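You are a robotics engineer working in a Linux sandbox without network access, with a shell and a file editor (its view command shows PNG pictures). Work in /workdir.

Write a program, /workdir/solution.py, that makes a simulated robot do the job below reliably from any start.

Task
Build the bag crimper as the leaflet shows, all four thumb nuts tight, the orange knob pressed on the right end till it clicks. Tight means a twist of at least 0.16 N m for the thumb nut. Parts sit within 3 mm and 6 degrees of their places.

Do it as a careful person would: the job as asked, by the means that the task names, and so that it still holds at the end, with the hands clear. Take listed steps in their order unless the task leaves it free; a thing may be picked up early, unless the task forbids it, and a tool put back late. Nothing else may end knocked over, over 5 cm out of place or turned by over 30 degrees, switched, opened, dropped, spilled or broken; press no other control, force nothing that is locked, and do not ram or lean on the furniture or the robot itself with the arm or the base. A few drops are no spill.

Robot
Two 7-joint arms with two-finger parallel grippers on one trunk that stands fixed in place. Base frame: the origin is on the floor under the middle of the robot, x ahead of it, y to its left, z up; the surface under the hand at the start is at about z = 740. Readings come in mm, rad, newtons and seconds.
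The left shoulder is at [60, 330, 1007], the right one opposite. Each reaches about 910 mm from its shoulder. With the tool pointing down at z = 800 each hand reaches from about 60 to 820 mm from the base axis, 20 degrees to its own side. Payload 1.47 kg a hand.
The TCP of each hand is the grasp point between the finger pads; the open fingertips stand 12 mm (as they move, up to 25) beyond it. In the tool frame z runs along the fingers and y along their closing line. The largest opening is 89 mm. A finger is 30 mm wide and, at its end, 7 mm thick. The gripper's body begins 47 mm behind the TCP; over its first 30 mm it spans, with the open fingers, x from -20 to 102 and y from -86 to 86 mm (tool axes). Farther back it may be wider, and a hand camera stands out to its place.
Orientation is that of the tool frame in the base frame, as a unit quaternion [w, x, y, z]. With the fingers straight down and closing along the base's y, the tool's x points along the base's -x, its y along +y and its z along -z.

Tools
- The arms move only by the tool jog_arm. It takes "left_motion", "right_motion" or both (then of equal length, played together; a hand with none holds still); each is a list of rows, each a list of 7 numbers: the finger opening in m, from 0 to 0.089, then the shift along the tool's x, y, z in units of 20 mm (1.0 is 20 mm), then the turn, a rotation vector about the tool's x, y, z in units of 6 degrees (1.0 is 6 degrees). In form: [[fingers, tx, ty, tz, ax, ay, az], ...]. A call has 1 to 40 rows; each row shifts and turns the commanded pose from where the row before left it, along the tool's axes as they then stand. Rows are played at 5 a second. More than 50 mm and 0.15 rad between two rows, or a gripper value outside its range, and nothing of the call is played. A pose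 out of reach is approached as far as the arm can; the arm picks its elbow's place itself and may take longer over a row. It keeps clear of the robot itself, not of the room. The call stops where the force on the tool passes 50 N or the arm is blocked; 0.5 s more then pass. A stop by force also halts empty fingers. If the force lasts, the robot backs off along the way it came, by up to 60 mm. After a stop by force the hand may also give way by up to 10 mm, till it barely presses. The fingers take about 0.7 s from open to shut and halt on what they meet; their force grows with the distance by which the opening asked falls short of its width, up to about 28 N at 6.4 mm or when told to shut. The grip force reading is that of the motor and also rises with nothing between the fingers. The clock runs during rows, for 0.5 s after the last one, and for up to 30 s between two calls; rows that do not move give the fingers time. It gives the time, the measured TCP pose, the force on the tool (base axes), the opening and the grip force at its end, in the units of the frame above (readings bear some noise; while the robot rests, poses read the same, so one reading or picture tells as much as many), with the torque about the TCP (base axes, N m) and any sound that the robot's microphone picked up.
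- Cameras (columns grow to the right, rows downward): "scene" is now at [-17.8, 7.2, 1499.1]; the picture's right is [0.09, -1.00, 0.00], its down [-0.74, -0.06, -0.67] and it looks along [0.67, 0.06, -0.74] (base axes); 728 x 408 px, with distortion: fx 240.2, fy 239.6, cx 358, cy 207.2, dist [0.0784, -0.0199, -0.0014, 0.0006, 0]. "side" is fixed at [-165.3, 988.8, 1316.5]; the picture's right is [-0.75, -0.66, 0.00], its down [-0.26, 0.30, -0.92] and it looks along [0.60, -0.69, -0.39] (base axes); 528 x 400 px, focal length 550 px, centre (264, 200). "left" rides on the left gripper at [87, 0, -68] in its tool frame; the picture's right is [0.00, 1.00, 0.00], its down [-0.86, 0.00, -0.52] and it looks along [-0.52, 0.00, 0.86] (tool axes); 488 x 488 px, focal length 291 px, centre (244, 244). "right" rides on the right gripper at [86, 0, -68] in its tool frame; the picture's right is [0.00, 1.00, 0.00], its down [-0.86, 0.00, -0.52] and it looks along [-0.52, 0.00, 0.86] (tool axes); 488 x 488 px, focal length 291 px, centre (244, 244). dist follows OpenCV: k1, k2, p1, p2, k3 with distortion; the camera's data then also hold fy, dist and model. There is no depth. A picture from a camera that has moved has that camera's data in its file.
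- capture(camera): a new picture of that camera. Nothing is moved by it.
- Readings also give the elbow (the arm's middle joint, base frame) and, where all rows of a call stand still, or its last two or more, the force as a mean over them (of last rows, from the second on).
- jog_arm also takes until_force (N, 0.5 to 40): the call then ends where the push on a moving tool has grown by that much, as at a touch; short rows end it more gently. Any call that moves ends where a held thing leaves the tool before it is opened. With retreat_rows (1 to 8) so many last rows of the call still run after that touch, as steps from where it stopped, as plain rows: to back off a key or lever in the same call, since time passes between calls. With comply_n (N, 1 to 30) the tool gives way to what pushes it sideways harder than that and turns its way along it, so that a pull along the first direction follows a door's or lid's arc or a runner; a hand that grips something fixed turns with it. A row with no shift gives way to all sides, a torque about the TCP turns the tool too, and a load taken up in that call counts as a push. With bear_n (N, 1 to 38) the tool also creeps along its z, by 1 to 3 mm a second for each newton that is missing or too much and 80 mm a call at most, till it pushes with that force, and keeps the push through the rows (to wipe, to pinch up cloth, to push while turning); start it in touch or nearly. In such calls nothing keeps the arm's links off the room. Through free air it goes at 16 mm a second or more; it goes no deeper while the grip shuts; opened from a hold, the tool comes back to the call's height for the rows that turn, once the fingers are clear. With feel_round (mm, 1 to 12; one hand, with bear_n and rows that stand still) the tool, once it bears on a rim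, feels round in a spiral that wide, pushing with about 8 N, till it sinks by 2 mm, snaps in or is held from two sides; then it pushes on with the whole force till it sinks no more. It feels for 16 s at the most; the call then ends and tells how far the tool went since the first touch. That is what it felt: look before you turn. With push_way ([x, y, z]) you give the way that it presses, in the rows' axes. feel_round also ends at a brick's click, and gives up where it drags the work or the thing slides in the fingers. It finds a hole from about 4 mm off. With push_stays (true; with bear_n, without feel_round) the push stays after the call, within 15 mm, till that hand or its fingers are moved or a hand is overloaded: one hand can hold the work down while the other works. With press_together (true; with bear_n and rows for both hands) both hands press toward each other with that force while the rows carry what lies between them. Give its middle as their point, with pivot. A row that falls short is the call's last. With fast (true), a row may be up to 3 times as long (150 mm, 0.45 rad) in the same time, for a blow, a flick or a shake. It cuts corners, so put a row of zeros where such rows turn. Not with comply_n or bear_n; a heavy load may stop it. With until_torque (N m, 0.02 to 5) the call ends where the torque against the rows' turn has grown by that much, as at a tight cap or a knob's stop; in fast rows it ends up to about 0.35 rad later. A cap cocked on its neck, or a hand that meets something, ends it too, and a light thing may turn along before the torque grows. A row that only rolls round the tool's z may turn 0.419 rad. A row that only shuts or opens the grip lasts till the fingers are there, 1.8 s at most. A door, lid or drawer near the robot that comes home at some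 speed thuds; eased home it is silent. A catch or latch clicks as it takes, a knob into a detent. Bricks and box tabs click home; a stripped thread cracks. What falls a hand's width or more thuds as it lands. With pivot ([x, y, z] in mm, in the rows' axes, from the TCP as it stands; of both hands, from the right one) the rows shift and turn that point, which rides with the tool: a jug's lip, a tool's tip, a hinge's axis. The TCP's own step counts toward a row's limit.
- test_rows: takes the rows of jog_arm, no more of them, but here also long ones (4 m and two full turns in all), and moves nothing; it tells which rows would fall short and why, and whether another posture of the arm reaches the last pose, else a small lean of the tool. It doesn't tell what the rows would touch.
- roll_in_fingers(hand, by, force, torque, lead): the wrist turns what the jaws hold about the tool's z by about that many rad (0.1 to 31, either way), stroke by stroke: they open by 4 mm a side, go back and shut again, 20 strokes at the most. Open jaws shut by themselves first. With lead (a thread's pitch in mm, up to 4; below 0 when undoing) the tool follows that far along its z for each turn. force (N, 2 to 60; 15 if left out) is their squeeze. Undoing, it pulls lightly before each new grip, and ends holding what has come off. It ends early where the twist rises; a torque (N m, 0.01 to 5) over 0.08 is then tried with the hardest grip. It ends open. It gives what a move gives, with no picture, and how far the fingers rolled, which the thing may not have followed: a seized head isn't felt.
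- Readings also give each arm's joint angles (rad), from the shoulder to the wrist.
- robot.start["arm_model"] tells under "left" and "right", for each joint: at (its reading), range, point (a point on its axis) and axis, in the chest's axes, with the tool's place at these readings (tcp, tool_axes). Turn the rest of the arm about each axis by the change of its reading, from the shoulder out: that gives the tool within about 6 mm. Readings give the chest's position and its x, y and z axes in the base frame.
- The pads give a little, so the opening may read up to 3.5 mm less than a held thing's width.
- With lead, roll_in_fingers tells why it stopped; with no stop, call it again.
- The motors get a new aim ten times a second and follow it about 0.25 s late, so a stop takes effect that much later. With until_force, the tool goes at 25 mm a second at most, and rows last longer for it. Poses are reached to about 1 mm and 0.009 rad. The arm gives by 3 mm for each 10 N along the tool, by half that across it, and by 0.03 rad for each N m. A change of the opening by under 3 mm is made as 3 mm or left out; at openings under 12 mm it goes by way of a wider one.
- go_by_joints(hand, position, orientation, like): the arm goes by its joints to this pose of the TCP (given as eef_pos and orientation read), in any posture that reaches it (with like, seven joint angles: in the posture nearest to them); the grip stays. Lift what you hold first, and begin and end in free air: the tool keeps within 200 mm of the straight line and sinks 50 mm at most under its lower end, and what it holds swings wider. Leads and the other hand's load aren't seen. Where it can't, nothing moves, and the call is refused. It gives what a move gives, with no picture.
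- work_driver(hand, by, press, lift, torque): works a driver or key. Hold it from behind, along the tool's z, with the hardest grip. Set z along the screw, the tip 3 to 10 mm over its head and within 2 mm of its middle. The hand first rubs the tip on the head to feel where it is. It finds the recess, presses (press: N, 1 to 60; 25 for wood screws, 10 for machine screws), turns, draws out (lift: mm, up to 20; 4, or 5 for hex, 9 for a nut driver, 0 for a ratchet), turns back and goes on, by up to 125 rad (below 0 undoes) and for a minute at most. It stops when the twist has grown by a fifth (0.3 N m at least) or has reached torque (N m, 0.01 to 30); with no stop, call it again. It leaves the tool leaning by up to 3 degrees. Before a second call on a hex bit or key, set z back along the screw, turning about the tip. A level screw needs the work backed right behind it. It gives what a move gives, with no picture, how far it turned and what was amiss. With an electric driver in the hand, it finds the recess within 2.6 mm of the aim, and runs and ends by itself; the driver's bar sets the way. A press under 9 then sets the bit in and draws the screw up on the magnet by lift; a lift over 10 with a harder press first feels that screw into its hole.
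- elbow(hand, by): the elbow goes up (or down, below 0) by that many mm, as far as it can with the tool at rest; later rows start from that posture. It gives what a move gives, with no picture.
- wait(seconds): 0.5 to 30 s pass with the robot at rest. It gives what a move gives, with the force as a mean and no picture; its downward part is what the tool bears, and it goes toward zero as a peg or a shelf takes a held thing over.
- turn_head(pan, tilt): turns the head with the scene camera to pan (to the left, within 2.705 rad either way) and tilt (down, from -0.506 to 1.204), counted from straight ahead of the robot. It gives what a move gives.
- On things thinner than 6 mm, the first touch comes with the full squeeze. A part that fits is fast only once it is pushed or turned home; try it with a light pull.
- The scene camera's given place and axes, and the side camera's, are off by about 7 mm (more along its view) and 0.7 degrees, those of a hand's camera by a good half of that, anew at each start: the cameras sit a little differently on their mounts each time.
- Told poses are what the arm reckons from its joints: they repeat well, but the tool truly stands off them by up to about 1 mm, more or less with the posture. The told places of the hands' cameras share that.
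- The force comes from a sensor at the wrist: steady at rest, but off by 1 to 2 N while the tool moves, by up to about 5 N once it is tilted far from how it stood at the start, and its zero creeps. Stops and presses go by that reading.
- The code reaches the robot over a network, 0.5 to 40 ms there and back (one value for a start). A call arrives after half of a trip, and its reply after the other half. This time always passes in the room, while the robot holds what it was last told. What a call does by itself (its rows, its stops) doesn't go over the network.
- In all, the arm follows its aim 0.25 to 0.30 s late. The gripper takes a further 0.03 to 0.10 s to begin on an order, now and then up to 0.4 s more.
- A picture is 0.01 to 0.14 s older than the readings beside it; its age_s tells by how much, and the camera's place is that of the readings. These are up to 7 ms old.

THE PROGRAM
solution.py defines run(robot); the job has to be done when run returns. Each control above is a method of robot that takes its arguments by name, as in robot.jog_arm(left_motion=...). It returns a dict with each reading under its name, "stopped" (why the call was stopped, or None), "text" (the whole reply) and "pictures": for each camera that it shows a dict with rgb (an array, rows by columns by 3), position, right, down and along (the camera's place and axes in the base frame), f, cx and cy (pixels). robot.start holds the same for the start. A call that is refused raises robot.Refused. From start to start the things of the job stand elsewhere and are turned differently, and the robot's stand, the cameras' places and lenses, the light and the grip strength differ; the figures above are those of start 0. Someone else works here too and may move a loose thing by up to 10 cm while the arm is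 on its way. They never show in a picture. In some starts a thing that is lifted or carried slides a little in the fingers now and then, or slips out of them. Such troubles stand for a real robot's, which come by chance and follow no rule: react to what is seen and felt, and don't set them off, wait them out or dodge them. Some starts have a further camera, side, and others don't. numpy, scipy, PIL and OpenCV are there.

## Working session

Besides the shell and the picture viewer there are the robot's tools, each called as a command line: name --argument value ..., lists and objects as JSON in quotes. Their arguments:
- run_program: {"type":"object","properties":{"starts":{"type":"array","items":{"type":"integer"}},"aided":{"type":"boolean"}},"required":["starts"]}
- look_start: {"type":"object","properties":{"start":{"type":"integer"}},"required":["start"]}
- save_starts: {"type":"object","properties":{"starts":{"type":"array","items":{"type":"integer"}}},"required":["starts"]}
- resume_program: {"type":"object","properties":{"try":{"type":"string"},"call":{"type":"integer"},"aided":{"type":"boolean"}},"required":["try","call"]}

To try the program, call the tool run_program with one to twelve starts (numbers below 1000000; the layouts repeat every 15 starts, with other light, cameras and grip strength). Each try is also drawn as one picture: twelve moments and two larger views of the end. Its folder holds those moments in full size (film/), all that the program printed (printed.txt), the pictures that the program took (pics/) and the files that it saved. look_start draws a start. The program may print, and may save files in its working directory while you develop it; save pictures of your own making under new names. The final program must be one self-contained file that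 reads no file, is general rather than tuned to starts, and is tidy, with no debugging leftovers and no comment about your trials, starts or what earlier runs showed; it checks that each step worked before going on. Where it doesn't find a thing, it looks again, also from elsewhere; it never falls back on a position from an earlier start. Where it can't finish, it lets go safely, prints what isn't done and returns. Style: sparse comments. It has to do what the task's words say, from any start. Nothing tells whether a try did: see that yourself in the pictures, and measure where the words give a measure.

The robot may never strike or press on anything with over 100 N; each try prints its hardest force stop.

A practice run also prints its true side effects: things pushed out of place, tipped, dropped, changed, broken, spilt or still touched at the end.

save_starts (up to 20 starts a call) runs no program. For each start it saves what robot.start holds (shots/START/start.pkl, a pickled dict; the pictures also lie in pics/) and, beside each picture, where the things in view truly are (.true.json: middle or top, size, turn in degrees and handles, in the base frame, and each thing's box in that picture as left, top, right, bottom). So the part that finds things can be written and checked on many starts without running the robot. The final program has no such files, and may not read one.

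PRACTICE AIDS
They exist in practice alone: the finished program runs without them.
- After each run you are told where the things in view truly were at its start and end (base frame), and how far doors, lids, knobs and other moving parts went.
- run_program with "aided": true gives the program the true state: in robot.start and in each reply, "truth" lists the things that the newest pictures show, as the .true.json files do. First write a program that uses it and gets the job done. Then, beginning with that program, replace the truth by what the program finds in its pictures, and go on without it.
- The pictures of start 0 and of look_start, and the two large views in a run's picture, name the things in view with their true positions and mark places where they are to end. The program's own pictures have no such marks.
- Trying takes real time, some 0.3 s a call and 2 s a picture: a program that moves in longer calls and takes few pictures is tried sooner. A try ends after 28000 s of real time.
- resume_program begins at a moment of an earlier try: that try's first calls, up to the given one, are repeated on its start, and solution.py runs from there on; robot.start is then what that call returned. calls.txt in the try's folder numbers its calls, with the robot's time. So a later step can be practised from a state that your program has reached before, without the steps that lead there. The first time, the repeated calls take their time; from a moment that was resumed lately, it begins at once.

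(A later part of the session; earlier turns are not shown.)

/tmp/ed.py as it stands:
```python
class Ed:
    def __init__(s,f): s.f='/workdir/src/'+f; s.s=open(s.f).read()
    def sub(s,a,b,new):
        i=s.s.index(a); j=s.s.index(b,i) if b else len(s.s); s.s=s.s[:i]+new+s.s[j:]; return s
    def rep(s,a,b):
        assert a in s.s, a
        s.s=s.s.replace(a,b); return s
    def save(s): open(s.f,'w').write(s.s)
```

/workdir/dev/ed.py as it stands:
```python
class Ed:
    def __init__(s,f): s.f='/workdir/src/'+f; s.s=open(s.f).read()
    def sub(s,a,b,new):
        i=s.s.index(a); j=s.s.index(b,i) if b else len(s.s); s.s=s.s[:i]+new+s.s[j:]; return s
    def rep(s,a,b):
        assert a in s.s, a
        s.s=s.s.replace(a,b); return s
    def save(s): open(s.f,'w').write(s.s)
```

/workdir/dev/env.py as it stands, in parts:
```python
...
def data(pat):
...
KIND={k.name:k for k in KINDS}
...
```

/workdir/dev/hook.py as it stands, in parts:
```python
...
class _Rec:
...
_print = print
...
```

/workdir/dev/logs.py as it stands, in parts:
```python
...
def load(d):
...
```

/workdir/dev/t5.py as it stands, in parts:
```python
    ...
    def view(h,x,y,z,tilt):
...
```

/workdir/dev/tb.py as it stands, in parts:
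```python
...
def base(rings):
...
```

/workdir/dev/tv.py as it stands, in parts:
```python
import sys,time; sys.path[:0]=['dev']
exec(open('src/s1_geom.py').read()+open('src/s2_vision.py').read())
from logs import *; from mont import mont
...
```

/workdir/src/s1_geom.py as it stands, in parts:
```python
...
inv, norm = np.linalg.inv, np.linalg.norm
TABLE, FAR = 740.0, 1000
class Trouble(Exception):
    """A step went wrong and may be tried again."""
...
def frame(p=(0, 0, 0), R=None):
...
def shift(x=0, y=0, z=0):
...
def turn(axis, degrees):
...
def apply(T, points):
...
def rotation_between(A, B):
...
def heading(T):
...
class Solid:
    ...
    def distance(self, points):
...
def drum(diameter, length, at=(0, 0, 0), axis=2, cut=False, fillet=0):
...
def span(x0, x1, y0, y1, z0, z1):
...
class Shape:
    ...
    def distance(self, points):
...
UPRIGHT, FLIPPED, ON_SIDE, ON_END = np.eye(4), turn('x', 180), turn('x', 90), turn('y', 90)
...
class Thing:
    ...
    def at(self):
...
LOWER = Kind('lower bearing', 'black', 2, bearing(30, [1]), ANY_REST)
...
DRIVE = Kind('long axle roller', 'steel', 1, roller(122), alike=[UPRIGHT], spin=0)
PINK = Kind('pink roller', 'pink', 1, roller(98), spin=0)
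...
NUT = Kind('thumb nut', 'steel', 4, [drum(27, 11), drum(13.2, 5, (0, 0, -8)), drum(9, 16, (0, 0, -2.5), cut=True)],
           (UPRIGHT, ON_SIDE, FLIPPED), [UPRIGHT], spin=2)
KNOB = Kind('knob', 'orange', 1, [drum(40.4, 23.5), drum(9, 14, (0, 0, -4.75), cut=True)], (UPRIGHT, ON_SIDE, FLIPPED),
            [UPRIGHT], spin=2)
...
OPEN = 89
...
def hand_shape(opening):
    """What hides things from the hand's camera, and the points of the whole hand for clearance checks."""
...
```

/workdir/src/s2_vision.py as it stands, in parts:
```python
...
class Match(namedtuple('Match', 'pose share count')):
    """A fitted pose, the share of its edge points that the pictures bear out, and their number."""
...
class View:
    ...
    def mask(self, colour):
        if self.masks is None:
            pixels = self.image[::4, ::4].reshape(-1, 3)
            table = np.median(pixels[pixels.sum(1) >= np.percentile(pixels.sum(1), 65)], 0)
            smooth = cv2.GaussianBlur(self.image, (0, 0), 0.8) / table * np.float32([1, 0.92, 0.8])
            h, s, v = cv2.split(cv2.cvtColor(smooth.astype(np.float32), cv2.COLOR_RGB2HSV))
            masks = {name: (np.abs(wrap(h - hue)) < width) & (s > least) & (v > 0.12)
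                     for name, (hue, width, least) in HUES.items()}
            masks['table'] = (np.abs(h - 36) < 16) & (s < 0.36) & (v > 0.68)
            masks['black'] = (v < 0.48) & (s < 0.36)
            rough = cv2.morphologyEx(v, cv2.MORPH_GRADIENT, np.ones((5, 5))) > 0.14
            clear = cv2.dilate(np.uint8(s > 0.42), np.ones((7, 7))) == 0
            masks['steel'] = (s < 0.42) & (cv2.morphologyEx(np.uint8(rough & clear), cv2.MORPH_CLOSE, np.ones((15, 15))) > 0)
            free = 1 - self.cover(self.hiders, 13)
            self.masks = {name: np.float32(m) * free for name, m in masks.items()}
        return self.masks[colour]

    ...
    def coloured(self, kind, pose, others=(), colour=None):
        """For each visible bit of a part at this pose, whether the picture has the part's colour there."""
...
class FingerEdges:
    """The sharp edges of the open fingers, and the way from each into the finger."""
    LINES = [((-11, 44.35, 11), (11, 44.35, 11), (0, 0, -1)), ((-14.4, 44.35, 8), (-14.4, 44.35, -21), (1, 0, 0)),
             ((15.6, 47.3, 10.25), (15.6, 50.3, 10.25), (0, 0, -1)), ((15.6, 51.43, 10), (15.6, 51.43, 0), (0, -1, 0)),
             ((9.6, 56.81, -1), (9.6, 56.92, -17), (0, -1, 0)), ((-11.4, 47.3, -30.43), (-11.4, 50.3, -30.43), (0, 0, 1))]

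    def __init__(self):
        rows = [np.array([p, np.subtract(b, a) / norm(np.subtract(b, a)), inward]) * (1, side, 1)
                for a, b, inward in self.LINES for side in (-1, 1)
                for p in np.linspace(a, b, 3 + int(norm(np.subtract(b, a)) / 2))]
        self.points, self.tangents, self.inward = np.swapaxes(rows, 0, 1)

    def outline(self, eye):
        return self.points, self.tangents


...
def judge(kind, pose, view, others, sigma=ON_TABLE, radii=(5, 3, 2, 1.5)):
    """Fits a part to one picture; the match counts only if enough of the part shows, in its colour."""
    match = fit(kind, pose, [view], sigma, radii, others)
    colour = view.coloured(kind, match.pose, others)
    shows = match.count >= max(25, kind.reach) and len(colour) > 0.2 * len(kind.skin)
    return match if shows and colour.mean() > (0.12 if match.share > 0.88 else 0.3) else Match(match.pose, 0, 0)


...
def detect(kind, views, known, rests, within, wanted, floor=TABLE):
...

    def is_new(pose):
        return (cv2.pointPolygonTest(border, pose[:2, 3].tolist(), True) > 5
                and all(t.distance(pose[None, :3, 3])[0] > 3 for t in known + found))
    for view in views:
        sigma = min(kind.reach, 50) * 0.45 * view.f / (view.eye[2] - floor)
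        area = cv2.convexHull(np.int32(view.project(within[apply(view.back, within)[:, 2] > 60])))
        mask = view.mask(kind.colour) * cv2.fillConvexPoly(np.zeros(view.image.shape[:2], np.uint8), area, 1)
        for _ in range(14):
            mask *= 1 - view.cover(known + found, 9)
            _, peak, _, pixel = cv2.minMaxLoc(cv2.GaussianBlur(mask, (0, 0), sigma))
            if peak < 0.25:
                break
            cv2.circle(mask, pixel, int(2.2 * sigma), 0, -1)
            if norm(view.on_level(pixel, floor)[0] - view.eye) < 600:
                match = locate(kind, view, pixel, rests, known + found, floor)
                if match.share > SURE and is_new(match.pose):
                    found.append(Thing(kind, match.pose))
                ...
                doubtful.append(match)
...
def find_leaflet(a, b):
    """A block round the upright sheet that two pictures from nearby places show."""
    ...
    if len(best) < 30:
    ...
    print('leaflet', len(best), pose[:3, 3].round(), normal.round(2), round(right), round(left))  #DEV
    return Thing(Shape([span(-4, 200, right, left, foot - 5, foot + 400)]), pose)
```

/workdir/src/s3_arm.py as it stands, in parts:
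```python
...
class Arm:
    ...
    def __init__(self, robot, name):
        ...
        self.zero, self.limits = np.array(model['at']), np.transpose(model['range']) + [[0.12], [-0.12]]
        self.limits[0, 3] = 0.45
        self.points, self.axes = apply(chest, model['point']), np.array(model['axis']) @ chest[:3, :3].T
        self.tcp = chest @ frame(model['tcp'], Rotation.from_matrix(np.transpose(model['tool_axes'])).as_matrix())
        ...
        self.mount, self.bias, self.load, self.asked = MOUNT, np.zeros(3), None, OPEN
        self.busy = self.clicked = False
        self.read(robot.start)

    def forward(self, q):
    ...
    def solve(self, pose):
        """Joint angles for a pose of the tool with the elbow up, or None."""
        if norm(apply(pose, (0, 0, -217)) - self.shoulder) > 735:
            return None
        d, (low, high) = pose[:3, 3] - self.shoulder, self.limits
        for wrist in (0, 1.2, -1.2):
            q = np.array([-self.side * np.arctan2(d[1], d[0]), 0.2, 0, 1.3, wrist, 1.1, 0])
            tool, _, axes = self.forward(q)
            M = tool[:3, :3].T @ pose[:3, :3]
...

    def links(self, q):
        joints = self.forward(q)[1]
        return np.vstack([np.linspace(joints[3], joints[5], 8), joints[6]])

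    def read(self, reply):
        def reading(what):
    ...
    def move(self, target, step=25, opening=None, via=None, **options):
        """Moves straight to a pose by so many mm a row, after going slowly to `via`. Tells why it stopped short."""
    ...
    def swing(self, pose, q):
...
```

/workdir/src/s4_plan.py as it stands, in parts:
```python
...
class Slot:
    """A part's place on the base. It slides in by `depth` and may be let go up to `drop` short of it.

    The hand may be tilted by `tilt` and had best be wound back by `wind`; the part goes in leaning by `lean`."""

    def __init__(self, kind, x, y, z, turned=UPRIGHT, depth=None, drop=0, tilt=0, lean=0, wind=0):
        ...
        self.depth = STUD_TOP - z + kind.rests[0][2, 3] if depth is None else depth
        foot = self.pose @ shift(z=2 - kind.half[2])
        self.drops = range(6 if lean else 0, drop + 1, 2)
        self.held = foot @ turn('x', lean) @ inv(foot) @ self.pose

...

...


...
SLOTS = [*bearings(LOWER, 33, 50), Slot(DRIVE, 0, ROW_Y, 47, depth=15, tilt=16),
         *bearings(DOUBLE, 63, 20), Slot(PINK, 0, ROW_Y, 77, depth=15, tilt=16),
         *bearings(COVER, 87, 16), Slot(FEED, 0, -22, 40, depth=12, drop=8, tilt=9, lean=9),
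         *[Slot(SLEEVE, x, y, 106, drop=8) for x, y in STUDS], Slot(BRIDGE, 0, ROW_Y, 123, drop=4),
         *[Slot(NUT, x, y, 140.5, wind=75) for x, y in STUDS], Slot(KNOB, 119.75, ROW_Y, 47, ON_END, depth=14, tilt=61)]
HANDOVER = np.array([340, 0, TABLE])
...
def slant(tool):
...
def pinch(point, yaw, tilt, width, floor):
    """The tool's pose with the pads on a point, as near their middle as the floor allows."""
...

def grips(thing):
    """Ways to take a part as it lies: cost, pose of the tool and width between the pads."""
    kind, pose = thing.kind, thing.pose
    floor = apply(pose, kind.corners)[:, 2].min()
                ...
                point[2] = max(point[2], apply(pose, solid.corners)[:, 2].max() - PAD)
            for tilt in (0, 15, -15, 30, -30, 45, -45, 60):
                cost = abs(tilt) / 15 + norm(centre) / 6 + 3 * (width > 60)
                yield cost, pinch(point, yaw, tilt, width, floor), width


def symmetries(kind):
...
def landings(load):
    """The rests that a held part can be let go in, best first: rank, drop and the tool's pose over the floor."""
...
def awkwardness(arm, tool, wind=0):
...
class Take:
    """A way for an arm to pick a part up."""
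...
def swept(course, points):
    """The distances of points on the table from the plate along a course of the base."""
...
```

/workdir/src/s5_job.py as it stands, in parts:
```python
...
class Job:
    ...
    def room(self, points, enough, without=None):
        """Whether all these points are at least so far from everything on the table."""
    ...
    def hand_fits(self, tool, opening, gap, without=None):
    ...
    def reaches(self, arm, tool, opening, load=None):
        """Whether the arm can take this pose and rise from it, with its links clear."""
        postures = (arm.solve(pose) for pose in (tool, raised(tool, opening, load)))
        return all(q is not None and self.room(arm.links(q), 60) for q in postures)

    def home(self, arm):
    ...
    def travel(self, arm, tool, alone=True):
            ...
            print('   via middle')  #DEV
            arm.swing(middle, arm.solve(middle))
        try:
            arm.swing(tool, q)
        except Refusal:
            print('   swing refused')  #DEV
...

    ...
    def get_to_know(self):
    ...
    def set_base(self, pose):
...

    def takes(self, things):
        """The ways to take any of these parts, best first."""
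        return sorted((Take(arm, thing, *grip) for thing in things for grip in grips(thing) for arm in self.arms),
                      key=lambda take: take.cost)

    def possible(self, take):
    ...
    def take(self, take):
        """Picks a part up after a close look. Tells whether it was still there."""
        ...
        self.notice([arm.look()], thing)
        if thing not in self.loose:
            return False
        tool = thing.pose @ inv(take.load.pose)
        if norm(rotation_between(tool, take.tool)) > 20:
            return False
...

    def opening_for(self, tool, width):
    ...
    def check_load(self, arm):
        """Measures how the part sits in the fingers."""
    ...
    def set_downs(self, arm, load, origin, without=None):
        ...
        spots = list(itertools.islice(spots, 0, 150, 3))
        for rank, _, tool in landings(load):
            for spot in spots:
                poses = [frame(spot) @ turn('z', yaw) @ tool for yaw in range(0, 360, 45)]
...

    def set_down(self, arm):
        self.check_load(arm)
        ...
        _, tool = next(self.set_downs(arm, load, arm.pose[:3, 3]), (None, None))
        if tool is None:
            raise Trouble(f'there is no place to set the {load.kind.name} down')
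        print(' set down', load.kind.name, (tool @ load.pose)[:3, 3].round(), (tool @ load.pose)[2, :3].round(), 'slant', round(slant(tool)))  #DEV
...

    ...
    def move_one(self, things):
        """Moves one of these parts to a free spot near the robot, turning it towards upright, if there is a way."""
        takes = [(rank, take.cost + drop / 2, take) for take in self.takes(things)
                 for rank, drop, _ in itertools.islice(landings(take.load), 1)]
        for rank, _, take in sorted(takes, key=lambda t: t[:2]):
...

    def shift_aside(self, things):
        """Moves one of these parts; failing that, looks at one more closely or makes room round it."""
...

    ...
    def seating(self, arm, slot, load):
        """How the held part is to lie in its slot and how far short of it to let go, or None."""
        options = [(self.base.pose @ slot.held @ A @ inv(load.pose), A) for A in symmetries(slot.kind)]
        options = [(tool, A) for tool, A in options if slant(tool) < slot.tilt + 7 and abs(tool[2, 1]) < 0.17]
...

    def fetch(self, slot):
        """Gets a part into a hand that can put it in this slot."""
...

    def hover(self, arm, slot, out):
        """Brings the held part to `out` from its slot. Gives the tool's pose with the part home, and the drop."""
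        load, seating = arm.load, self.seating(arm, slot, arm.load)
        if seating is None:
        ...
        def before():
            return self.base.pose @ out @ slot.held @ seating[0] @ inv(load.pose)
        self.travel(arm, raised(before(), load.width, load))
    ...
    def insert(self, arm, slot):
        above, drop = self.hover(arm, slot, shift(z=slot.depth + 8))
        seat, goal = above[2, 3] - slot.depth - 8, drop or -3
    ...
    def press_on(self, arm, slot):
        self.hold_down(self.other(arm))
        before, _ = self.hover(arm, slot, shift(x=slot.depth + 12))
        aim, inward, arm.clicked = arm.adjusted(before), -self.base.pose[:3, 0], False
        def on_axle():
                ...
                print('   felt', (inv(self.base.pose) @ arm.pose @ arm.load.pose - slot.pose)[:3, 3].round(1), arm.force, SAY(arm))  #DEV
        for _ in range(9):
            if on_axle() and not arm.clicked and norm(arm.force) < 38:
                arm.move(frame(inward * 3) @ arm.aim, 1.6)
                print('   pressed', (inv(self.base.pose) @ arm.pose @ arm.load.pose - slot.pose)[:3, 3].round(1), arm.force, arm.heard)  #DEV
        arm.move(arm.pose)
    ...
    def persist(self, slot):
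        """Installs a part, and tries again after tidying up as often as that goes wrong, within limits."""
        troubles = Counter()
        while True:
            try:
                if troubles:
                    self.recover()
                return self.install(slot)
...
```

View /workdir/pics/v.png

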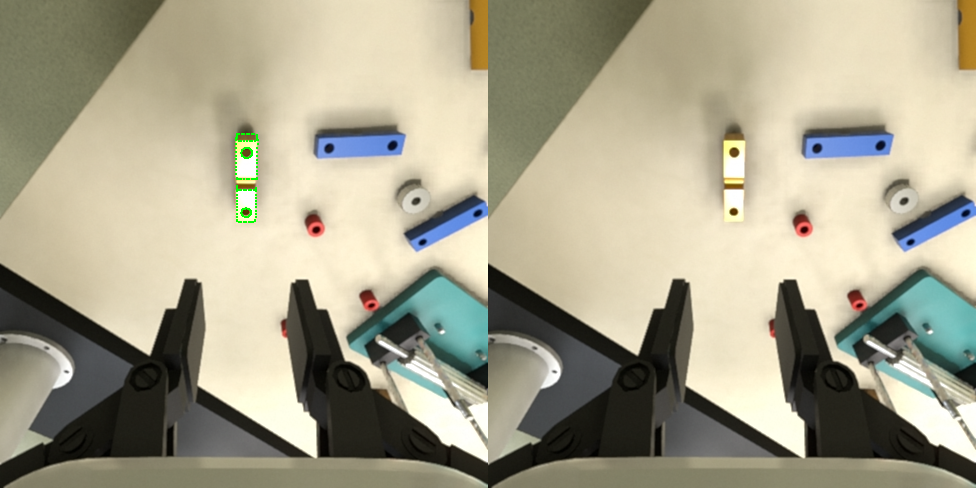

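```bash
cd /workdir && cat > /tmp/e1.py <<'E'
from ed import Ed
e=Ed('s2_vision.py')
e.rep("""            masks['black'] = (v < 0.48) & (s < 0.36)
""","""            masks['black'] = (v < 0.48) & (s < 0.36)
            masks['glare'] = self.image.max(2) > 250
""")
e.rep("""    shows = match.count >= max(25, kind.reach) and len(colour) > 0.2 * len(kind.skin)
    return match if shows and colour.mean() > (0.12 if match.share > 0.88 else 0.3) else Match(match.pose, 0, 0)
""","""    shows, sharp = match.count >= max(25, kind.reach) and len(colour) > 0.2 * len(kind.skin), match.share > 0.88
    if sharp:
        colour = colour + 0.25 * view.coloured(kind, match.pose, others, 'glare')
    return match if shows and colour.mean() > (0.12 if sharp else 0.3) else Match(match.pose, 0, 0)
""")
e.rep("""    return Thing(Shape([span(-4, 200, right, left, foot - 5, foot + 400)]), pose)
""","""    rise = -normal[2] / pose[2, 2]
    return Thing(Shape([span(-4, depth, right, left, foot + rise * depth - 8, foot + 400) for depth in (15, 60, 130, 200)]), pose)
""")
e.save()

e=Ed('s3_arm.py')
e.rep("        self.limits[0, 3] = 0.45\n","        self.limits[:, 3] = 0.45, 2.85\n")
e.rep("        self.busy = self.clicked = False\n","        self.busy = self.clicked = False\n        self.barred = []\n")
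e.rep("""        if norm(apply(pose, (0, 0, -217)) - self.shoulder) > 735:
            return None
""","""        wrist = apply(pose, (0, 0, -217))
        if norm(wrist - self.shoulder) > 735 or (wrist[0] < 215 and self.side * wrist[1] < 250):
            return None
""")
e.rep("""        for wrist in (0, 1.2, -1.2):
            q = np.array([-self.side * np.arctan2(d[1], d[0]), 0.2, 0, 1.3, wrist, 1.1, 0])
""","""        for forearm in (0, 1.2, -1.2):
            q = np.array([-self.side * np.arctan2(d[1], d[0]), 0.2, 0, 1.3, forearm, 1.1, 0])
""")
e.rep("""    def links(self, q):
""","""    def shuns(self, pose):
        \"\"\"Whether a pose is much like one that has been of no use for the present step.\"\"\"
        return any(norm((pose - T)[:2, 3]) < 15 and norm(rotation_between(pose, T)) < 10 for T in self.barred)

    def links(self, q):
""")
e.save()

e=Ed('s4_plan.py')
e.rep("""    \"\"\"A part's place on the base. It slides in by `depth` and may be let go up to `drop` short of it.
""","""    \"\"\"A part's place on the base. It slides in by `depth`, from `out`, and may be let go up to `drop` short of it.
""")
e.rep("""        foot = self.pose @ shift(z=2 - kind.half[2])
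""","""        self.out = shift(x=self.depth + 12) if kind is KNOB else shift(z=self.depth + 8)
        foot = self.pose @ shift(z=2 - kind.half[2])
""")
e.rep("""def grips(thing):
    \"\"\"Ways to take a part as it lies: cost, pose of the tool and width between the pads.\"\"\"
""","""def grips(thing, skews=(0,)):
    \"\"\"Ways to take a part as it lies: cost, pose of the tool and width between the pads.\"\"\"
""")
e.rep("""            for tilt in (0, 15, -15, 30, -30, 45, -45, 60):
                cost = abs(tilt) / 15 + norm(centre) / 6 + 3 * (width > 60)
                yield cost, pinch(point, yaw, tilt, width, floor), width
""","""            for tilt, skew in itertools.product((0, 15, -15, 30, -30, 45, -45, 60), skews):
                cost = abs(tilt) / 15 + norm(centre) / 6 + 3 * (width > 60)
                yield cost, pinch(point, yaw + skew, tilt, width, floor), width
""")
e.save()

e=Ed('s5_job.py')
e.rep("""        return all(q is not None and self.room(arm.links(q), 60) for q in postures)
""","""        return not arm.shuns(tool) and all(q is not None and self.room(arm.links(q), 60) for q in postures)
""")
e.rep("""            arm.swing(middle, arm.solve(middle))
            arm.swing(tool, q)

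""","""            arm.barred.append(tool)
            arm.swing(middle, arm.solve(middle))
            arm.swing(tool, q)
            arm.barred.pop()

""")
e.rep("""    def takes(self, things):
        \"\"\"The ways to take any of these parts, best first.\"\"\"
        return sorted((Take(arm, thing, *grip) for thing in things for grip in grips(thing) for arm in self.arms),
                      key=lambda take: take.cost)
""","""    def takes(self, things, skews=(0,)):
        \"\"\"The ways to take any of these parts, best first.\"\"\"
        return sorted((Take(arm, thing, *grip) for thing in things for grip in grips(thing, skews) for arm in self.arms),
                      key=lambda take: take.cost)

    def rightings(self, things, skews=(0,)):
        \"\"\"The same with the rank of the best rest that each leads to, those nearest to upright first.\"\"\"
        takes = [(rank, take.cost + drop / 2, take) for take in self.takes(things, skews)
                 for rank, drop, _ in itertools.islice(landings(take.load), 1)]
        return [(rank, take) for rank, _, take in sorted(takes, key=lambda t: t[:2])]
""")
e.rep("""        if thing not in self.loose:
            return False
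""","""        if thing not in self.loose:
            arm.barred.append(take.tool)
            return False
""")
e.sub("        for rank, _, tool in landings(load):\n","    def set_down(self, arm):","""
        def poses(tool):
            for spot in spots:
                turns = [frame(spot) @ turn('z', yaw) @ tool for yaw in range(0, 360, 45)]
                for pose in sorted(turns, key=lambda pose: awkwardness(arm, pose))[:4]:
                    if (self.hand_fits(shift(z=2) @ pose, min(OPEN, load.width + 10), 4, without)
                            and self.reaches(arm, pose, load.width, load)):
                        yield pose

        def dead_end(rank, thing):
            return rank > 0 and not any(better < rank and self.possible(take) for better, take in self.rightings([thing]))
        for rank, drop, tool in landings(load):
            first = list(itertools.islice(poses(tool), 1))
            for pose in itertools.islice(poses(tool), 0, 40, 3) if first else ():
                if not dead_end(rank, Thing(kind, shift(z=-drop) @ pose @ load.pose)):
                    return rank, pose
            if first:
                return rank, first[0]
        return None, None

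""")
e.save()
E
PYTHONPATH=dev python /tmp/e1.py; grep -n "set_downs" src/s5_job.py
```

```text
307:    def set_downs(self, arm, load, origin, without=None):
339:        _, tool = next(self.set_downs(arm, load, arm.pose[:3, 3]), (None, None))
361:            if self.possible(take) and next(self.set_downs(take.arm, take.load, take.thing.at, take.thing), [None])[0] == rank:
```

```bash
cd /workdir && cat > /tmp/e2.py <<'E'
from ed import Ed
Ed('s3_arm.py').rep("0.45, 2.85","0.45, 2.9").save()
e=Ed('s5_job.py')
e.sub("    def set_downs(self, arm, load, origin, without=None):","        if tool is None:\n            raise Trouble(f'there is no place",'''    def free_spots(self, kind, origin, without):
        """Places on the table with room for a part, those near `origin` and the base first."""
        origin = HANDOVER if kind is KNOB and not len(self.course) else origin
        spots = self.spots[np.argsort(norm(self.spots - origin, axis=1) + norm(self.spots - self.base.at, axis=1) / 2)]
        spots = (s for s in spots if swept(self.course, s[None, :2]).min(initial=999) > kind.reach + 30
                 and self.room(s[None] + (0, 0, 5), kind.reach + 22, without)
                 and self.base.distance(s[None] + (0, 0, 5))[0] > kind.reach + 50)
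        return list(itertools.islice(spots, 0, 150, 3))

    def set_downs(self, arm, load, origin, without=None):
        """For each rest that a held part can be set down in, best first: its rank, the drop and the tool's poses."""
        spots = self.free_spots(load.kind, origin, without)

        def poses(tool):
            for spot in spots:
                turns = [frame(spot) @ turn('z', yaw) @ tool for yaw in range(0, 360, 45)]
                for pose in sorted(turns, key=lambda pose: awkwardness(arm, pose))[:4]:
                    if (self.hand_fits(shift(z=2) @ pose, min(OPEN, load.width + 10), 4, without)
                            and self.reaches(arm, pose, load.width, load)):
                        yield pose
        for rank, drop, tool in landings(load):
            if next(poses(tool), None) is not None:
                yield rank, drop, poses(tool)

    def landing(self, arm):
        """Where to set the held part down: upright, or else so that the next grip can turn it further that way."""
        for rank, drop, poses in self.set_downs(arm, arm.load, arm.pose[:3, 3]):
            poses = list(itertools.islice(poses, 0, 60 if rank else 1, 3))
            for pose in poses if rank else ():
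                lying = Thing(arm.load.kind, shift(z=-drop) @ pose @ arm.load.pose)
                if any(better < rank and self.possible(take) for better, take in self.rightings([lying])):
                    return pose
            return poses[0]
        return None

    def set_down(self, arm):
        self.check_load(arm)
        load, tool = arm.load, self.landing(arm)
''')
e.sub("        takes = [(rank, take.cost + drop / 2, take) for take in self.takes(things)\n","    def shift_aside",'''        for skews in ((0,), (-13, 13)):
            for rank, take in self.rightings(things, skews):
                ranks = (way[0] for way in self.set_downs(take.arm, take.load, take.thing.at, take.thing))
                if self.possible(take) and next(ranks, None) == rank:
                    if self.take(take):
                        self.set_down(take.arm)
                    return True
        return False

''')
e.sub("        options = [(self.base.pose @ slot.held @ A","    def fetch",'''        out = self.base.pose @ slot.out @ inv(self.base.pose)
        if arm.side * out[1, 3] < -10:
            return None
        options = [(self.base.pose @ slot.held @ A @ inv(load.pose), A) for A in symmetries(slot.kind)]
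        options = [(tool, A) for tool, A in options if slant(tool) < slot.tilt + 7 and abs(tool[2, 1]) < 0.17]
        options.sort(key=lambda o: awkwardness(arm, o[0], slot.wind) + slant(o[0]) / (40 if slot.wind else 4))
        for drop, (tool, A) in itertools.product(slot.drops, options):
            if (self.hand_fits(shift(z=drop) @ tool, load.width + 5, 1.5)
                    and all(self.reaches(arm, pose, load.width, load) for pose in (tool, out @ tool))):
                return A, drop
        return None

''')
e.rep('''    def hover(self, arm, slot, out):
        """Brings the held part to `out` from its slot. Gives the tool's pose with the part home, and the drop."""
''','''    def hover(self, arm, slot):
        """Lines the held part up before its slot. Gives the tool's pose there, and the drop."""
''')
e.rep("self.base.pose @ out @ slot.held @ seating[0]","self.base.pose @ slot.out @ slot.held @ seating[0]")
e.rep("self.hover(arm, slot, shift(z=slot.depth + 8))","self.hover(arm, slot)")
e.rep("self.hover(arm, slot, shift(x=slot.depth + 12))","self.hover(arm, slot)")
e.rep("""        for _ in range(9):
            if on_axle() and not arm.clicked and norm(arm.force) < 38:
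                arm.move(frame(inward * 3) @ arm.aim, 1.6)
""","""        for _ in range(14):
            if on_axle() and not arm.clicked and norm(arm.force) < 36:
                arm.move(frame(inward * 4) @ arm.aim, 2.1)
""")
e.rep("""        troubles = Counter()
        while True:
""","""        troubles = Counter()
        for arm in self.arms:
            arm.barred = []
        while True:
""")
e.save()
E
PYTHONPATH=dev python /tmp/e2.py; python build.py; sed -n '/def travel/,/def other/p' src/s5_job.py; cat dev/t2[0-2].py | head -80
```

```text
1762 lines
    def travel(self, arm, tool, alone=True):
        if alone:
            self.park(self.other(arm))
        q = arm.solve(tool)
        if q is None:
            raise Trouble('a pose is out of reach')
        middle = frame(arm.shoulder + (400, -arm.side * 150, 30)) @ pointing(0)
        if not self.swing_is_clear(arm, arm.q, q):
            print('   via middle')  #DEV
            arm.swing(middle, arm.solve(middle))
        try:
            arm.swing(tool, q)
        except Refusal:
            print('   swing refused')  #DEV
            arm.barred.append(tool)
            arm.swing(middle, arm.solve(middle))
            arm.swing(tool, q)
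            arm.barred.pop()

    def other(self, arm):
exec(open('/workdir/dev/env.py').read())
_p=print
for s in (0,1,2,3,5,7,11,12,14):
    D=data(f'014_start{s}'); mounts={d['arm']:d['mount'] for d in D[8:]}
    views=[View(d['pic'],OPEN,mounts[d['arm']]) for d in D[:8]]
    leaf=find_leaflet(view_of(D[8]),view_of(D[9]))
    top=np.array([[x,y,TABLE] for x in range(200,1000,40) for y in range(-700,500,40)],float)
    t=time.time(); known=[leaf,Thing(BASE,D[9]['base'])]
    for k in ROLLERS: known+=detect(k,views,known,k.lies[:1],top,1)
    tr=pickle.load(open(f'/workdir/runs/014_start{s}/log.pkl','rb'))[2]['truth']
    _p('    truth',[(x['centre'][:2],x['yaw']+90) for x in tr if 'roller' in x['name']],round(time.time()-t,1))
exec(open('/workdir/dev/env.py').read())
_p=print; print=lambda *a,**k:None
rng=np.random.default_rng(0)
for s in (0,1,2,3,5,7,11,12,14):
    tr=pickle.load(open(f'/workdir/runs/014_start{s}/log.pkl','rb'))[2]['truth']
    for d in data(f'014_start{s}')[10:]:
        for k in ROLLERS:
            x=next(x for x in tr if x['name']==k.name); P=frame(x['centre'])@turn('z',x['yaw']+270)@shift(-12*(k is DRIVE))
            v=view_of(d)
            if d['load'] or k.name not in [n for n,_ in d['loose']] or norm((v.tool-P)[:2,3])>25: continue
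            out=[]
            for i in range(6):
                G=P@shift(rng.uniform(-20,20),rng.uniform(-10,10))@turn('z',rng.uniform(-3,3)+180*(i%2))
                m=refit(k,G,v,[]); q=long_end_ahead(m.pose,[v]) if k is DRIVE else m.pose
                E=inv(P)@q; out.append((round(m.share,2),round(E[0,3]),round(E[1,3]),round(wrap(heading(E),360 if k is DRIVE else 180))))
            _p(s,k.name[:4],*[f'{a:.2f}:{b},{c},{e}' for a,b,c,e in out])
import sys,glob,os; sys.path[:0]=['/workdir','/workdir/dev']
import pickle,numpy as np
for d in sorted(glob.glob('runs/01[1-4]_*')):
    L=[]
    with open(d+'/log.pkl','rb') as f:
        try:
            while 1:
                n,k,r=pickle.load(f)
                if isinstance(r,dict): r={a:b for a,b in r.items() if a not in('pictures','truth')}
                L.append((n,k,r))
        except Exception: pass
    last={}; out=[]; takes=0
    for i,(n,k,r) in enumerate(L):
        if not isinstance(r,dict): continue
        if 'heard' in r.get('text','') and 'snap' in r['text']: print('keys',[(a,r[a]) for a in r if not a.startswith(('left','right','chest','head','text'))])
        for h in('left','right'):
            m=k.get(h+'_motion')
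            if m and len(m)==1 and m[0][0]==0 and r[h+'_opening']>12: last[h]=(r['t'],np.array(r[h+'_eef_pos']),i); takes+=1
            if h in last and (m or k.get('hand')==h) and ('left the tool' in (r['stopped'] or '') or r[h+'_opening']<3):
                t,p,j=last.pop(h); out.append(f"{r['t']-t:.1f}s/{i-j}c/{(np.array(r[h+'_eef_pos'])-p)[2]:.0f}up")
    print(os.path.basename(d),takes,out)
```

```bash
cd /workdir && cat > dev/state.py <<'E'
exec(open('/workdir/dev/env.py').read())
import io,contextlib
def job_at(name,n):
    """A job with the state that run `name` had at the look nearest before call n."""
    global _R
    L=[]
    with open(f'/workdir/runs/{name}/log.pkl','rb') as f:
        for _ in range(40): L.append(pickle.load(f))
    class R:
        class Refused(Exception): pass
    _R=_Rec(R,L,False); job=Job(_R)
    with contextlib.redirect_stdout(io.StringIO()): job.get_to_know()
    d=[x for x in data(name) if x['n']<=n][-1]
    job.loose=[Thing(KIND[k],p) for k,p in d['loose']]
    job.placed={s:Thing(s.kind,UPRIGHT) for s in SLOTS if str(s) in d['placed']}
    job.set_base(d['base'])
    return job,d
def desc(T): return f'{T[:3,3].round()} hd {heading(T):.0f} slant {slant(T):.0f}'
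E
cat > dev/t25.py <<'E'
exec(open('/workdir/dev/state.py').read())
job,d=job_at('018_start19',9999)
_print(d['n'],len(job.placed),[(t.kind.name,t.at.round()) for t in job.loose if t.kind is LOWER])
def fake_take(s,take):
    _print('TAKE',take.arm.name,take.thing.kind.name,desc(take.tool),take.width,s.opening_for(take.tool,take.width))
    s.loose.remove(take.thing); take.arm.load=take.load; take.arm.pose=take.tool; return True
def fake_down(s,arm):
    t=time.time(); T=s.landing(arm); th=Thing(arm.load.kind,T@arm.load.pose); th.pose[2,3]-=apply(th.pose,th.kind.corners)[:,2].min()-TABLE
    _print('DOWN',desc(T),th.pose[2,:3].round(),round(time.time()-t,1)); s.loose.append(th); arm.load=None
Job.take=fake_take; Job.set_down=fake_down
t=time.time(); _print(job.move_one([t for t in job.loose if t.kind is LOWER]),time.time()-t)

job,d=job_at('018_start26',684)
_print(d['n'],len(job.placed),[(t.kind.name,t.at.round()) for t in job.loose],d['load'],desc(job.base.pose))
job,d=job_at('018_start26',660)
_print(d['n'],len(job.placed),[(t.kind.name,t.at.round()) for t in job.loose],d['load'])
slot=SLOTS[-1]; t=time.time(); arm=job.fetch(slot); A,drop=job.seating(arm,slot,arm.load)
_print(arm.name,desc(job.base.pose@slot.held@A@inv(arm.load.pose)),time.time()-t)
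E
python dev/t25.py; grep -n "set down thumb\|take .* thumb" runs/018_start22/dev.txt | head -8 | cut -c1-150
```

```text
117 1 [('lower bearing', array([917., 173., 755.]))]
TAKE left lower bearing [911. 175. 765.] hd -16 slant 60 76.0 89
DOWN [ 665. -169.  765.] hd -13 slant 60 [-0. -0.  1.] 0.2
True 1.8001949787139893
683 18 [] None [534. -28. 739.] hd 103 slant 180
643 17 [('knob', array([ 531., -483.,  752.]))] ('thumb nut', array([[ 0.96586408, -0.25880564, -0.01123521, -0.52258885],
       [-0.25882169, -0.96592512,  0.00002634,  0.03918203],
       [-0.01085919,  0.00288247, -0.99993688, 17.63722122],
       [ 0.        ,  0.        ,  0.        ,  1.        ]]))
TAKE right knob [ 531. -483.  767.] hd -15 slant 0 40.4 64.4
DOWN [339. -10. 767.] hd 30 slant 0 [0. 0. 1.] 0.1
TAKE left knob [342. -13. 771.] hd -45 slant 30 40.4 64.4
left [481. 102. 790.] hd -77 slant 60 5.2414116859436035
239:[322]  take left thumb nut [588. 205. 750.] slant 0 open 51.0 load [ 0.   0.  17.3]
258:[360]  take left thumb nut [654. 243. 750.] slant 0 open 51.0 load [ 0.   0.  17.3]
277:[401]  take left thumb nut [717. 290. 750.] slant 0 open 51.0 load [ 0.   0.  17.3]
296:[439]  take left thumb nut [752. 402. 750.] slant 0 open 51.0 load [ 0.   0.  17.3]
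302:[458]  take left thumb nut [543. -55. 745.] slant 60 open 51.0 load [-13.4   0.   23.5]
304:[463]  set down thumb nut [567. -53. 758.] [-0. -1.  0.] slant 30
306:[473]  take right thumb nut [568. -52. 753.] slant 0 open 51.0 load [ 0.   0.  14.8]
308:[478]  set down thumb nut [567. -53. 754.] [-0. -1.  0.] slant 0
```

```bash
cd /workdir && python - <<'E'
s=open('dev/t25.py').read()
head=s[:s.index("job,d=job_at('018_start19'")]+s[s.index("def fake_take"):s.index("t=time.time(); _print(job.move_one")]
open('dev/fake.py','w').write(head)
open('dev/t26.py','w').write("""exec(open('/workdir/dev/fake.py').read())
job,d=job_at('018_start22',456)
_print(d['n'],len(job.placed),[(t.kind.name,t.at.round(),t.pose[2,:3].round()) for t in job.loose])
slot=[s for s in SLOTS if s not in job.placed][0]; t=time.time(); arm=job.fetch(slot); _print(arm.name,time.time()-t)
""")
E
python dev/t26.py
```

```text
450 17 [('knob', array([ 596., -450.,  752.]), array([0., 0., 1.])), ('thumb nut', array([544., -55., 745.]), array([ 0.,  0., -1.]))]
TAKE left thumb nut [540. -42. 769.] hd -75 slant 60 27.0 51.0
DOWN [546.   4. 771.] hd -90 slant 30 [-0. -1. -0.] 2.1
TAKE left thumb nut [546.  40. 769.] hd -90 slant 60 27.0 51.0
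DOWN [559.  35. 771.] hd 30 slant 30 [ 0. -0.  1.] 0.2
TAKE left thumb nut [546.  27. 768.] hd -30 slant 0 27.0 51.0
left 4.591418981552124
```

```bash
cd /workdir && python build.py final && awk 'length>120{print FILENAME":"FNR": "length": "$0}' solution.py; python -m pyflakes solution.py 2>&1 | head; grep -n "DEV\|SHOW\|SAY" solution.py
```

```text
1669 lines
solution.py:237: 132:     return [drum(29.5, 145, axis=0, fillet=2), drum(26, 147.6, axis=0), drum(9, long_end + 98, ((long_end - 98) / 2, 0, 0), axis=0)]
solution.py:388: 123:         merit = ((inner >= slope[:, :-2]) & (inner > slope[:, 2:])) * np.sqrt(inner) * np.exp(-0.8 * (steps / radius) ** 2)
solution.py:407: 125:             masks['steel'] = (s < 0.42) & (cv2.morphologyEx(np.uint8(rough & clear), cv2.MORPH_CLOSE, np.ones((15, 15))) > 0)
solution.py:468: 122:              ((9.6, 56.81, -1), (9.6, 56.92, -17), (0, -1, 0)), ((-11.4, 47.3, -30.43), (-11.4, 50.3, -30.43), (0, 0, 1))]
solution.py:631: 130:     return Thing(Shape([span(-4, depth, right, left, foot + rise * depth - 8, foot + 400) for depth in (15, 60, 130, 200)]), pose)
solution.py:701: 126:         self.pose = frame(reading('eef_pos') + self.bias, Rotation.from_quat(np.roll(reading('orientation'), -1)).as_matrix())
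solution.py:878: 129:     points = hand_shape(opening)[1] if load is None else np.vstack([hand_shape(opening)[1], apply(load.pose, load.kind.corners)])
solution.py:1136: 123:             elif thing is wanted or any(view.coloured(kind, thing.pose, others, 'table').mean() > 0.7 for view in showing):
solution.py:1160: 121:         return sorted((Take(arm, thing, *grip) for thing in things for grip in grips(thing, skews) for arm in self.arms),
solution.py:1346: 121:             if self.hand_fits(tool, 30, 3) and self.reaches(arm, tool, 30) and self.reaches(arm, shift(*way) @ tool, 30):
solution.py:1601: 131:             {DRIVE: self.lay_in, PINK: self.lay_in, NUT: self.screw_on, KNOB: self.press_on}.get(slot.kind, self.insert)(arm, slot)
python3.13: No module named pyflakes
```

```bash
cd /workdir && cat > /tmp/e3.py <<'E'
from ed import Ed
Ed('s1_geom.py').rep("""    return [drum(29.5, 145, axis=0, fillet=2), drum(26, 147.6, axis=0), drum(9, long_end + 98, ((long_end - 98) / 2, 0, 0), axis=0)]
""","""    axle = drum(9, long_end + 98, ((long_end - 98) / 2, 0, 0), axis=0)
    return [drum(29.5, 145, axis=0, fillet=2), drum(26, 147.6, axis=0), axle]
""").save()
e=Ed('s2_vision.py')
e.rep("""        merit = ((inner >= slope[:, :-2]) & (inner > slope[:, 2:])) * np.sqrt(inner) * np.exp(-0.8 * (steps / radius) ** 2)
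""","""        peaks = (inner >= slope[:, :-2]) & (inner > slope[:, 2:])
        merit = peaks * np.sqrt(inner) * np.exp(-0.8 * (steps / radius) ** 2)
""")
e.rep("""            masks['steel'] = (s < 0.42) & (cv2.morphologyEx(np.uint8(rough & clear), cv2.MORPH_CLOSE, np.ones((15, 15))) > 0)
""","""            shiny = cv2.morphologyEx(np.uint8(rough & clear), cv2.MORPH_CLOSE, np.ones((15, 15))) > 0
            masks['steel'] = (s < 0.42) & shiny
""")
e.sub("    LINES = [","\n    def __init__(self):\n        rows","""    LINES = [((-11, 44.35, 11), (11, 44.35, 11), (0, 0, -1)),
             ((-14.4, 44.35, 8), (-14.4, 44.35, -21), (1, 0, 0)),
             ((15.6, 47.3, 10.25), (15.6, 50.3, 10.25), (0, 0, -1)),
             ((15.6, 51.43, 10), (15.6, 51.43, 0), (0, -1, 0)),
             ((9.6, 56.81, -1), (9.6, 56.92, -17), (0, -1, 0)),
             ((-11.4, 47.3, -30.43), (-11.4, 50.3, -30.43), (0, 0, 1))]
""")
e.rep("""    return Thing(Shape([span(-4, depth, right, left, foot + rise * depth - 8, foot + 400) for depth in (15, 60, 130, 200)]), pose)
""","""    steps = [span(-4, depth, right, left, foot + rise * depth - 8, foot + 400) for depth in (15, 60, 130, 200)]
    return Thing(Shape(steps), pose)
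""")
e.save()
Ed('s3_arm.py').rep("""        self.pose = frame(reading('eef_pos') + self.bias, Rotation.from_quat(np.roll(reading('orientation'), -1)).as_matrix())
""","""        axes = Rotation.from_quat(np.roll(reading('orientation'), -1)).as_matrix()
        self.pose = frame(reading('eef_pos') + self.bias, axes)
""").save()
Ed('s4_plan.py').rep("""    points = hand_shape(opening)[1] if load is None else np.vstack([hand_shape(opening)[1], apply(load.pose, load.kind.corners)])
""","""    points = hand_shape(opening)[1]
    if load:
        points = np.vstack([points, apply(load.pose, load.kind.corners)])
""").save()
e=Ed('s5_job.py')
e.rep("""elif thing is wanted or any(view.coloured(kind, thing.pose, others, 'table').mean() > 0.7 for view in showing):""","""elif thing is wanted or any(v.coloured(kind, thing.pose, others, 'table').mean() > 0.7 for v in showing):""")
e.rep("""        return sorted((Take(arm, thing, *grip) for thing in things for grip in grips(thing, skews) for arm in self.arms),
                      key=lambda take: take.cost)
""","""        takes = (Take(arm, thing, *grip) for thing in things for grip in grips(thing, skews) for arm in self.arms)
        return sorted(takes, key=lambda take: take.cost)
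""")
e.rep("""if self.hand_fits(tool, 30, 3) and self.reaches(arm, tool, 30) and self.reaches(arm, shift(*way) @ tool, 30):""","""if self.hand_fits(tool, 30, 3) and all(self.reaches(arm, pose, 30) for pose in (tool, shift(*way) @ tool)):""")
e.rep("""            {DRIVE: self.lay_in, PINK: self.lay_in, NUT: self.screw_on, KNOB: self.press_on}.get(slot.kind, self.insert)(arm, slot)
""","""            ways = {DRIVE: self.lay_in, PINK: self.lay_in, NUT: self.screw_on, KNOB: self.press_on}
            ways.get(slot.kind, self.insert)(arm, slot)
""")
e.save()
E
PYTHONPATH=dev python /tmp/e3.py; python build.py final && awk 'length>120{print FILENAME":"FNR": "length}' solution.py; python build.py; python dev/replay.py 018_start17 2>&1 | tail -5 | cut -c1-200
```

```text
1680 lines
1773 lines
[567]    pressed [-2.2  0.4 -0.2] [-1.3  3.1 -0.1] 
[568]    pressed [27.1  0.8 -1.3] [-0.5  3.4 -2.8] 
[571] the knob did not click
[574] REPLAY DIVERGED at 574 capture jog_arm
[574] END sim 1046.0 real 54 cpu 54
```

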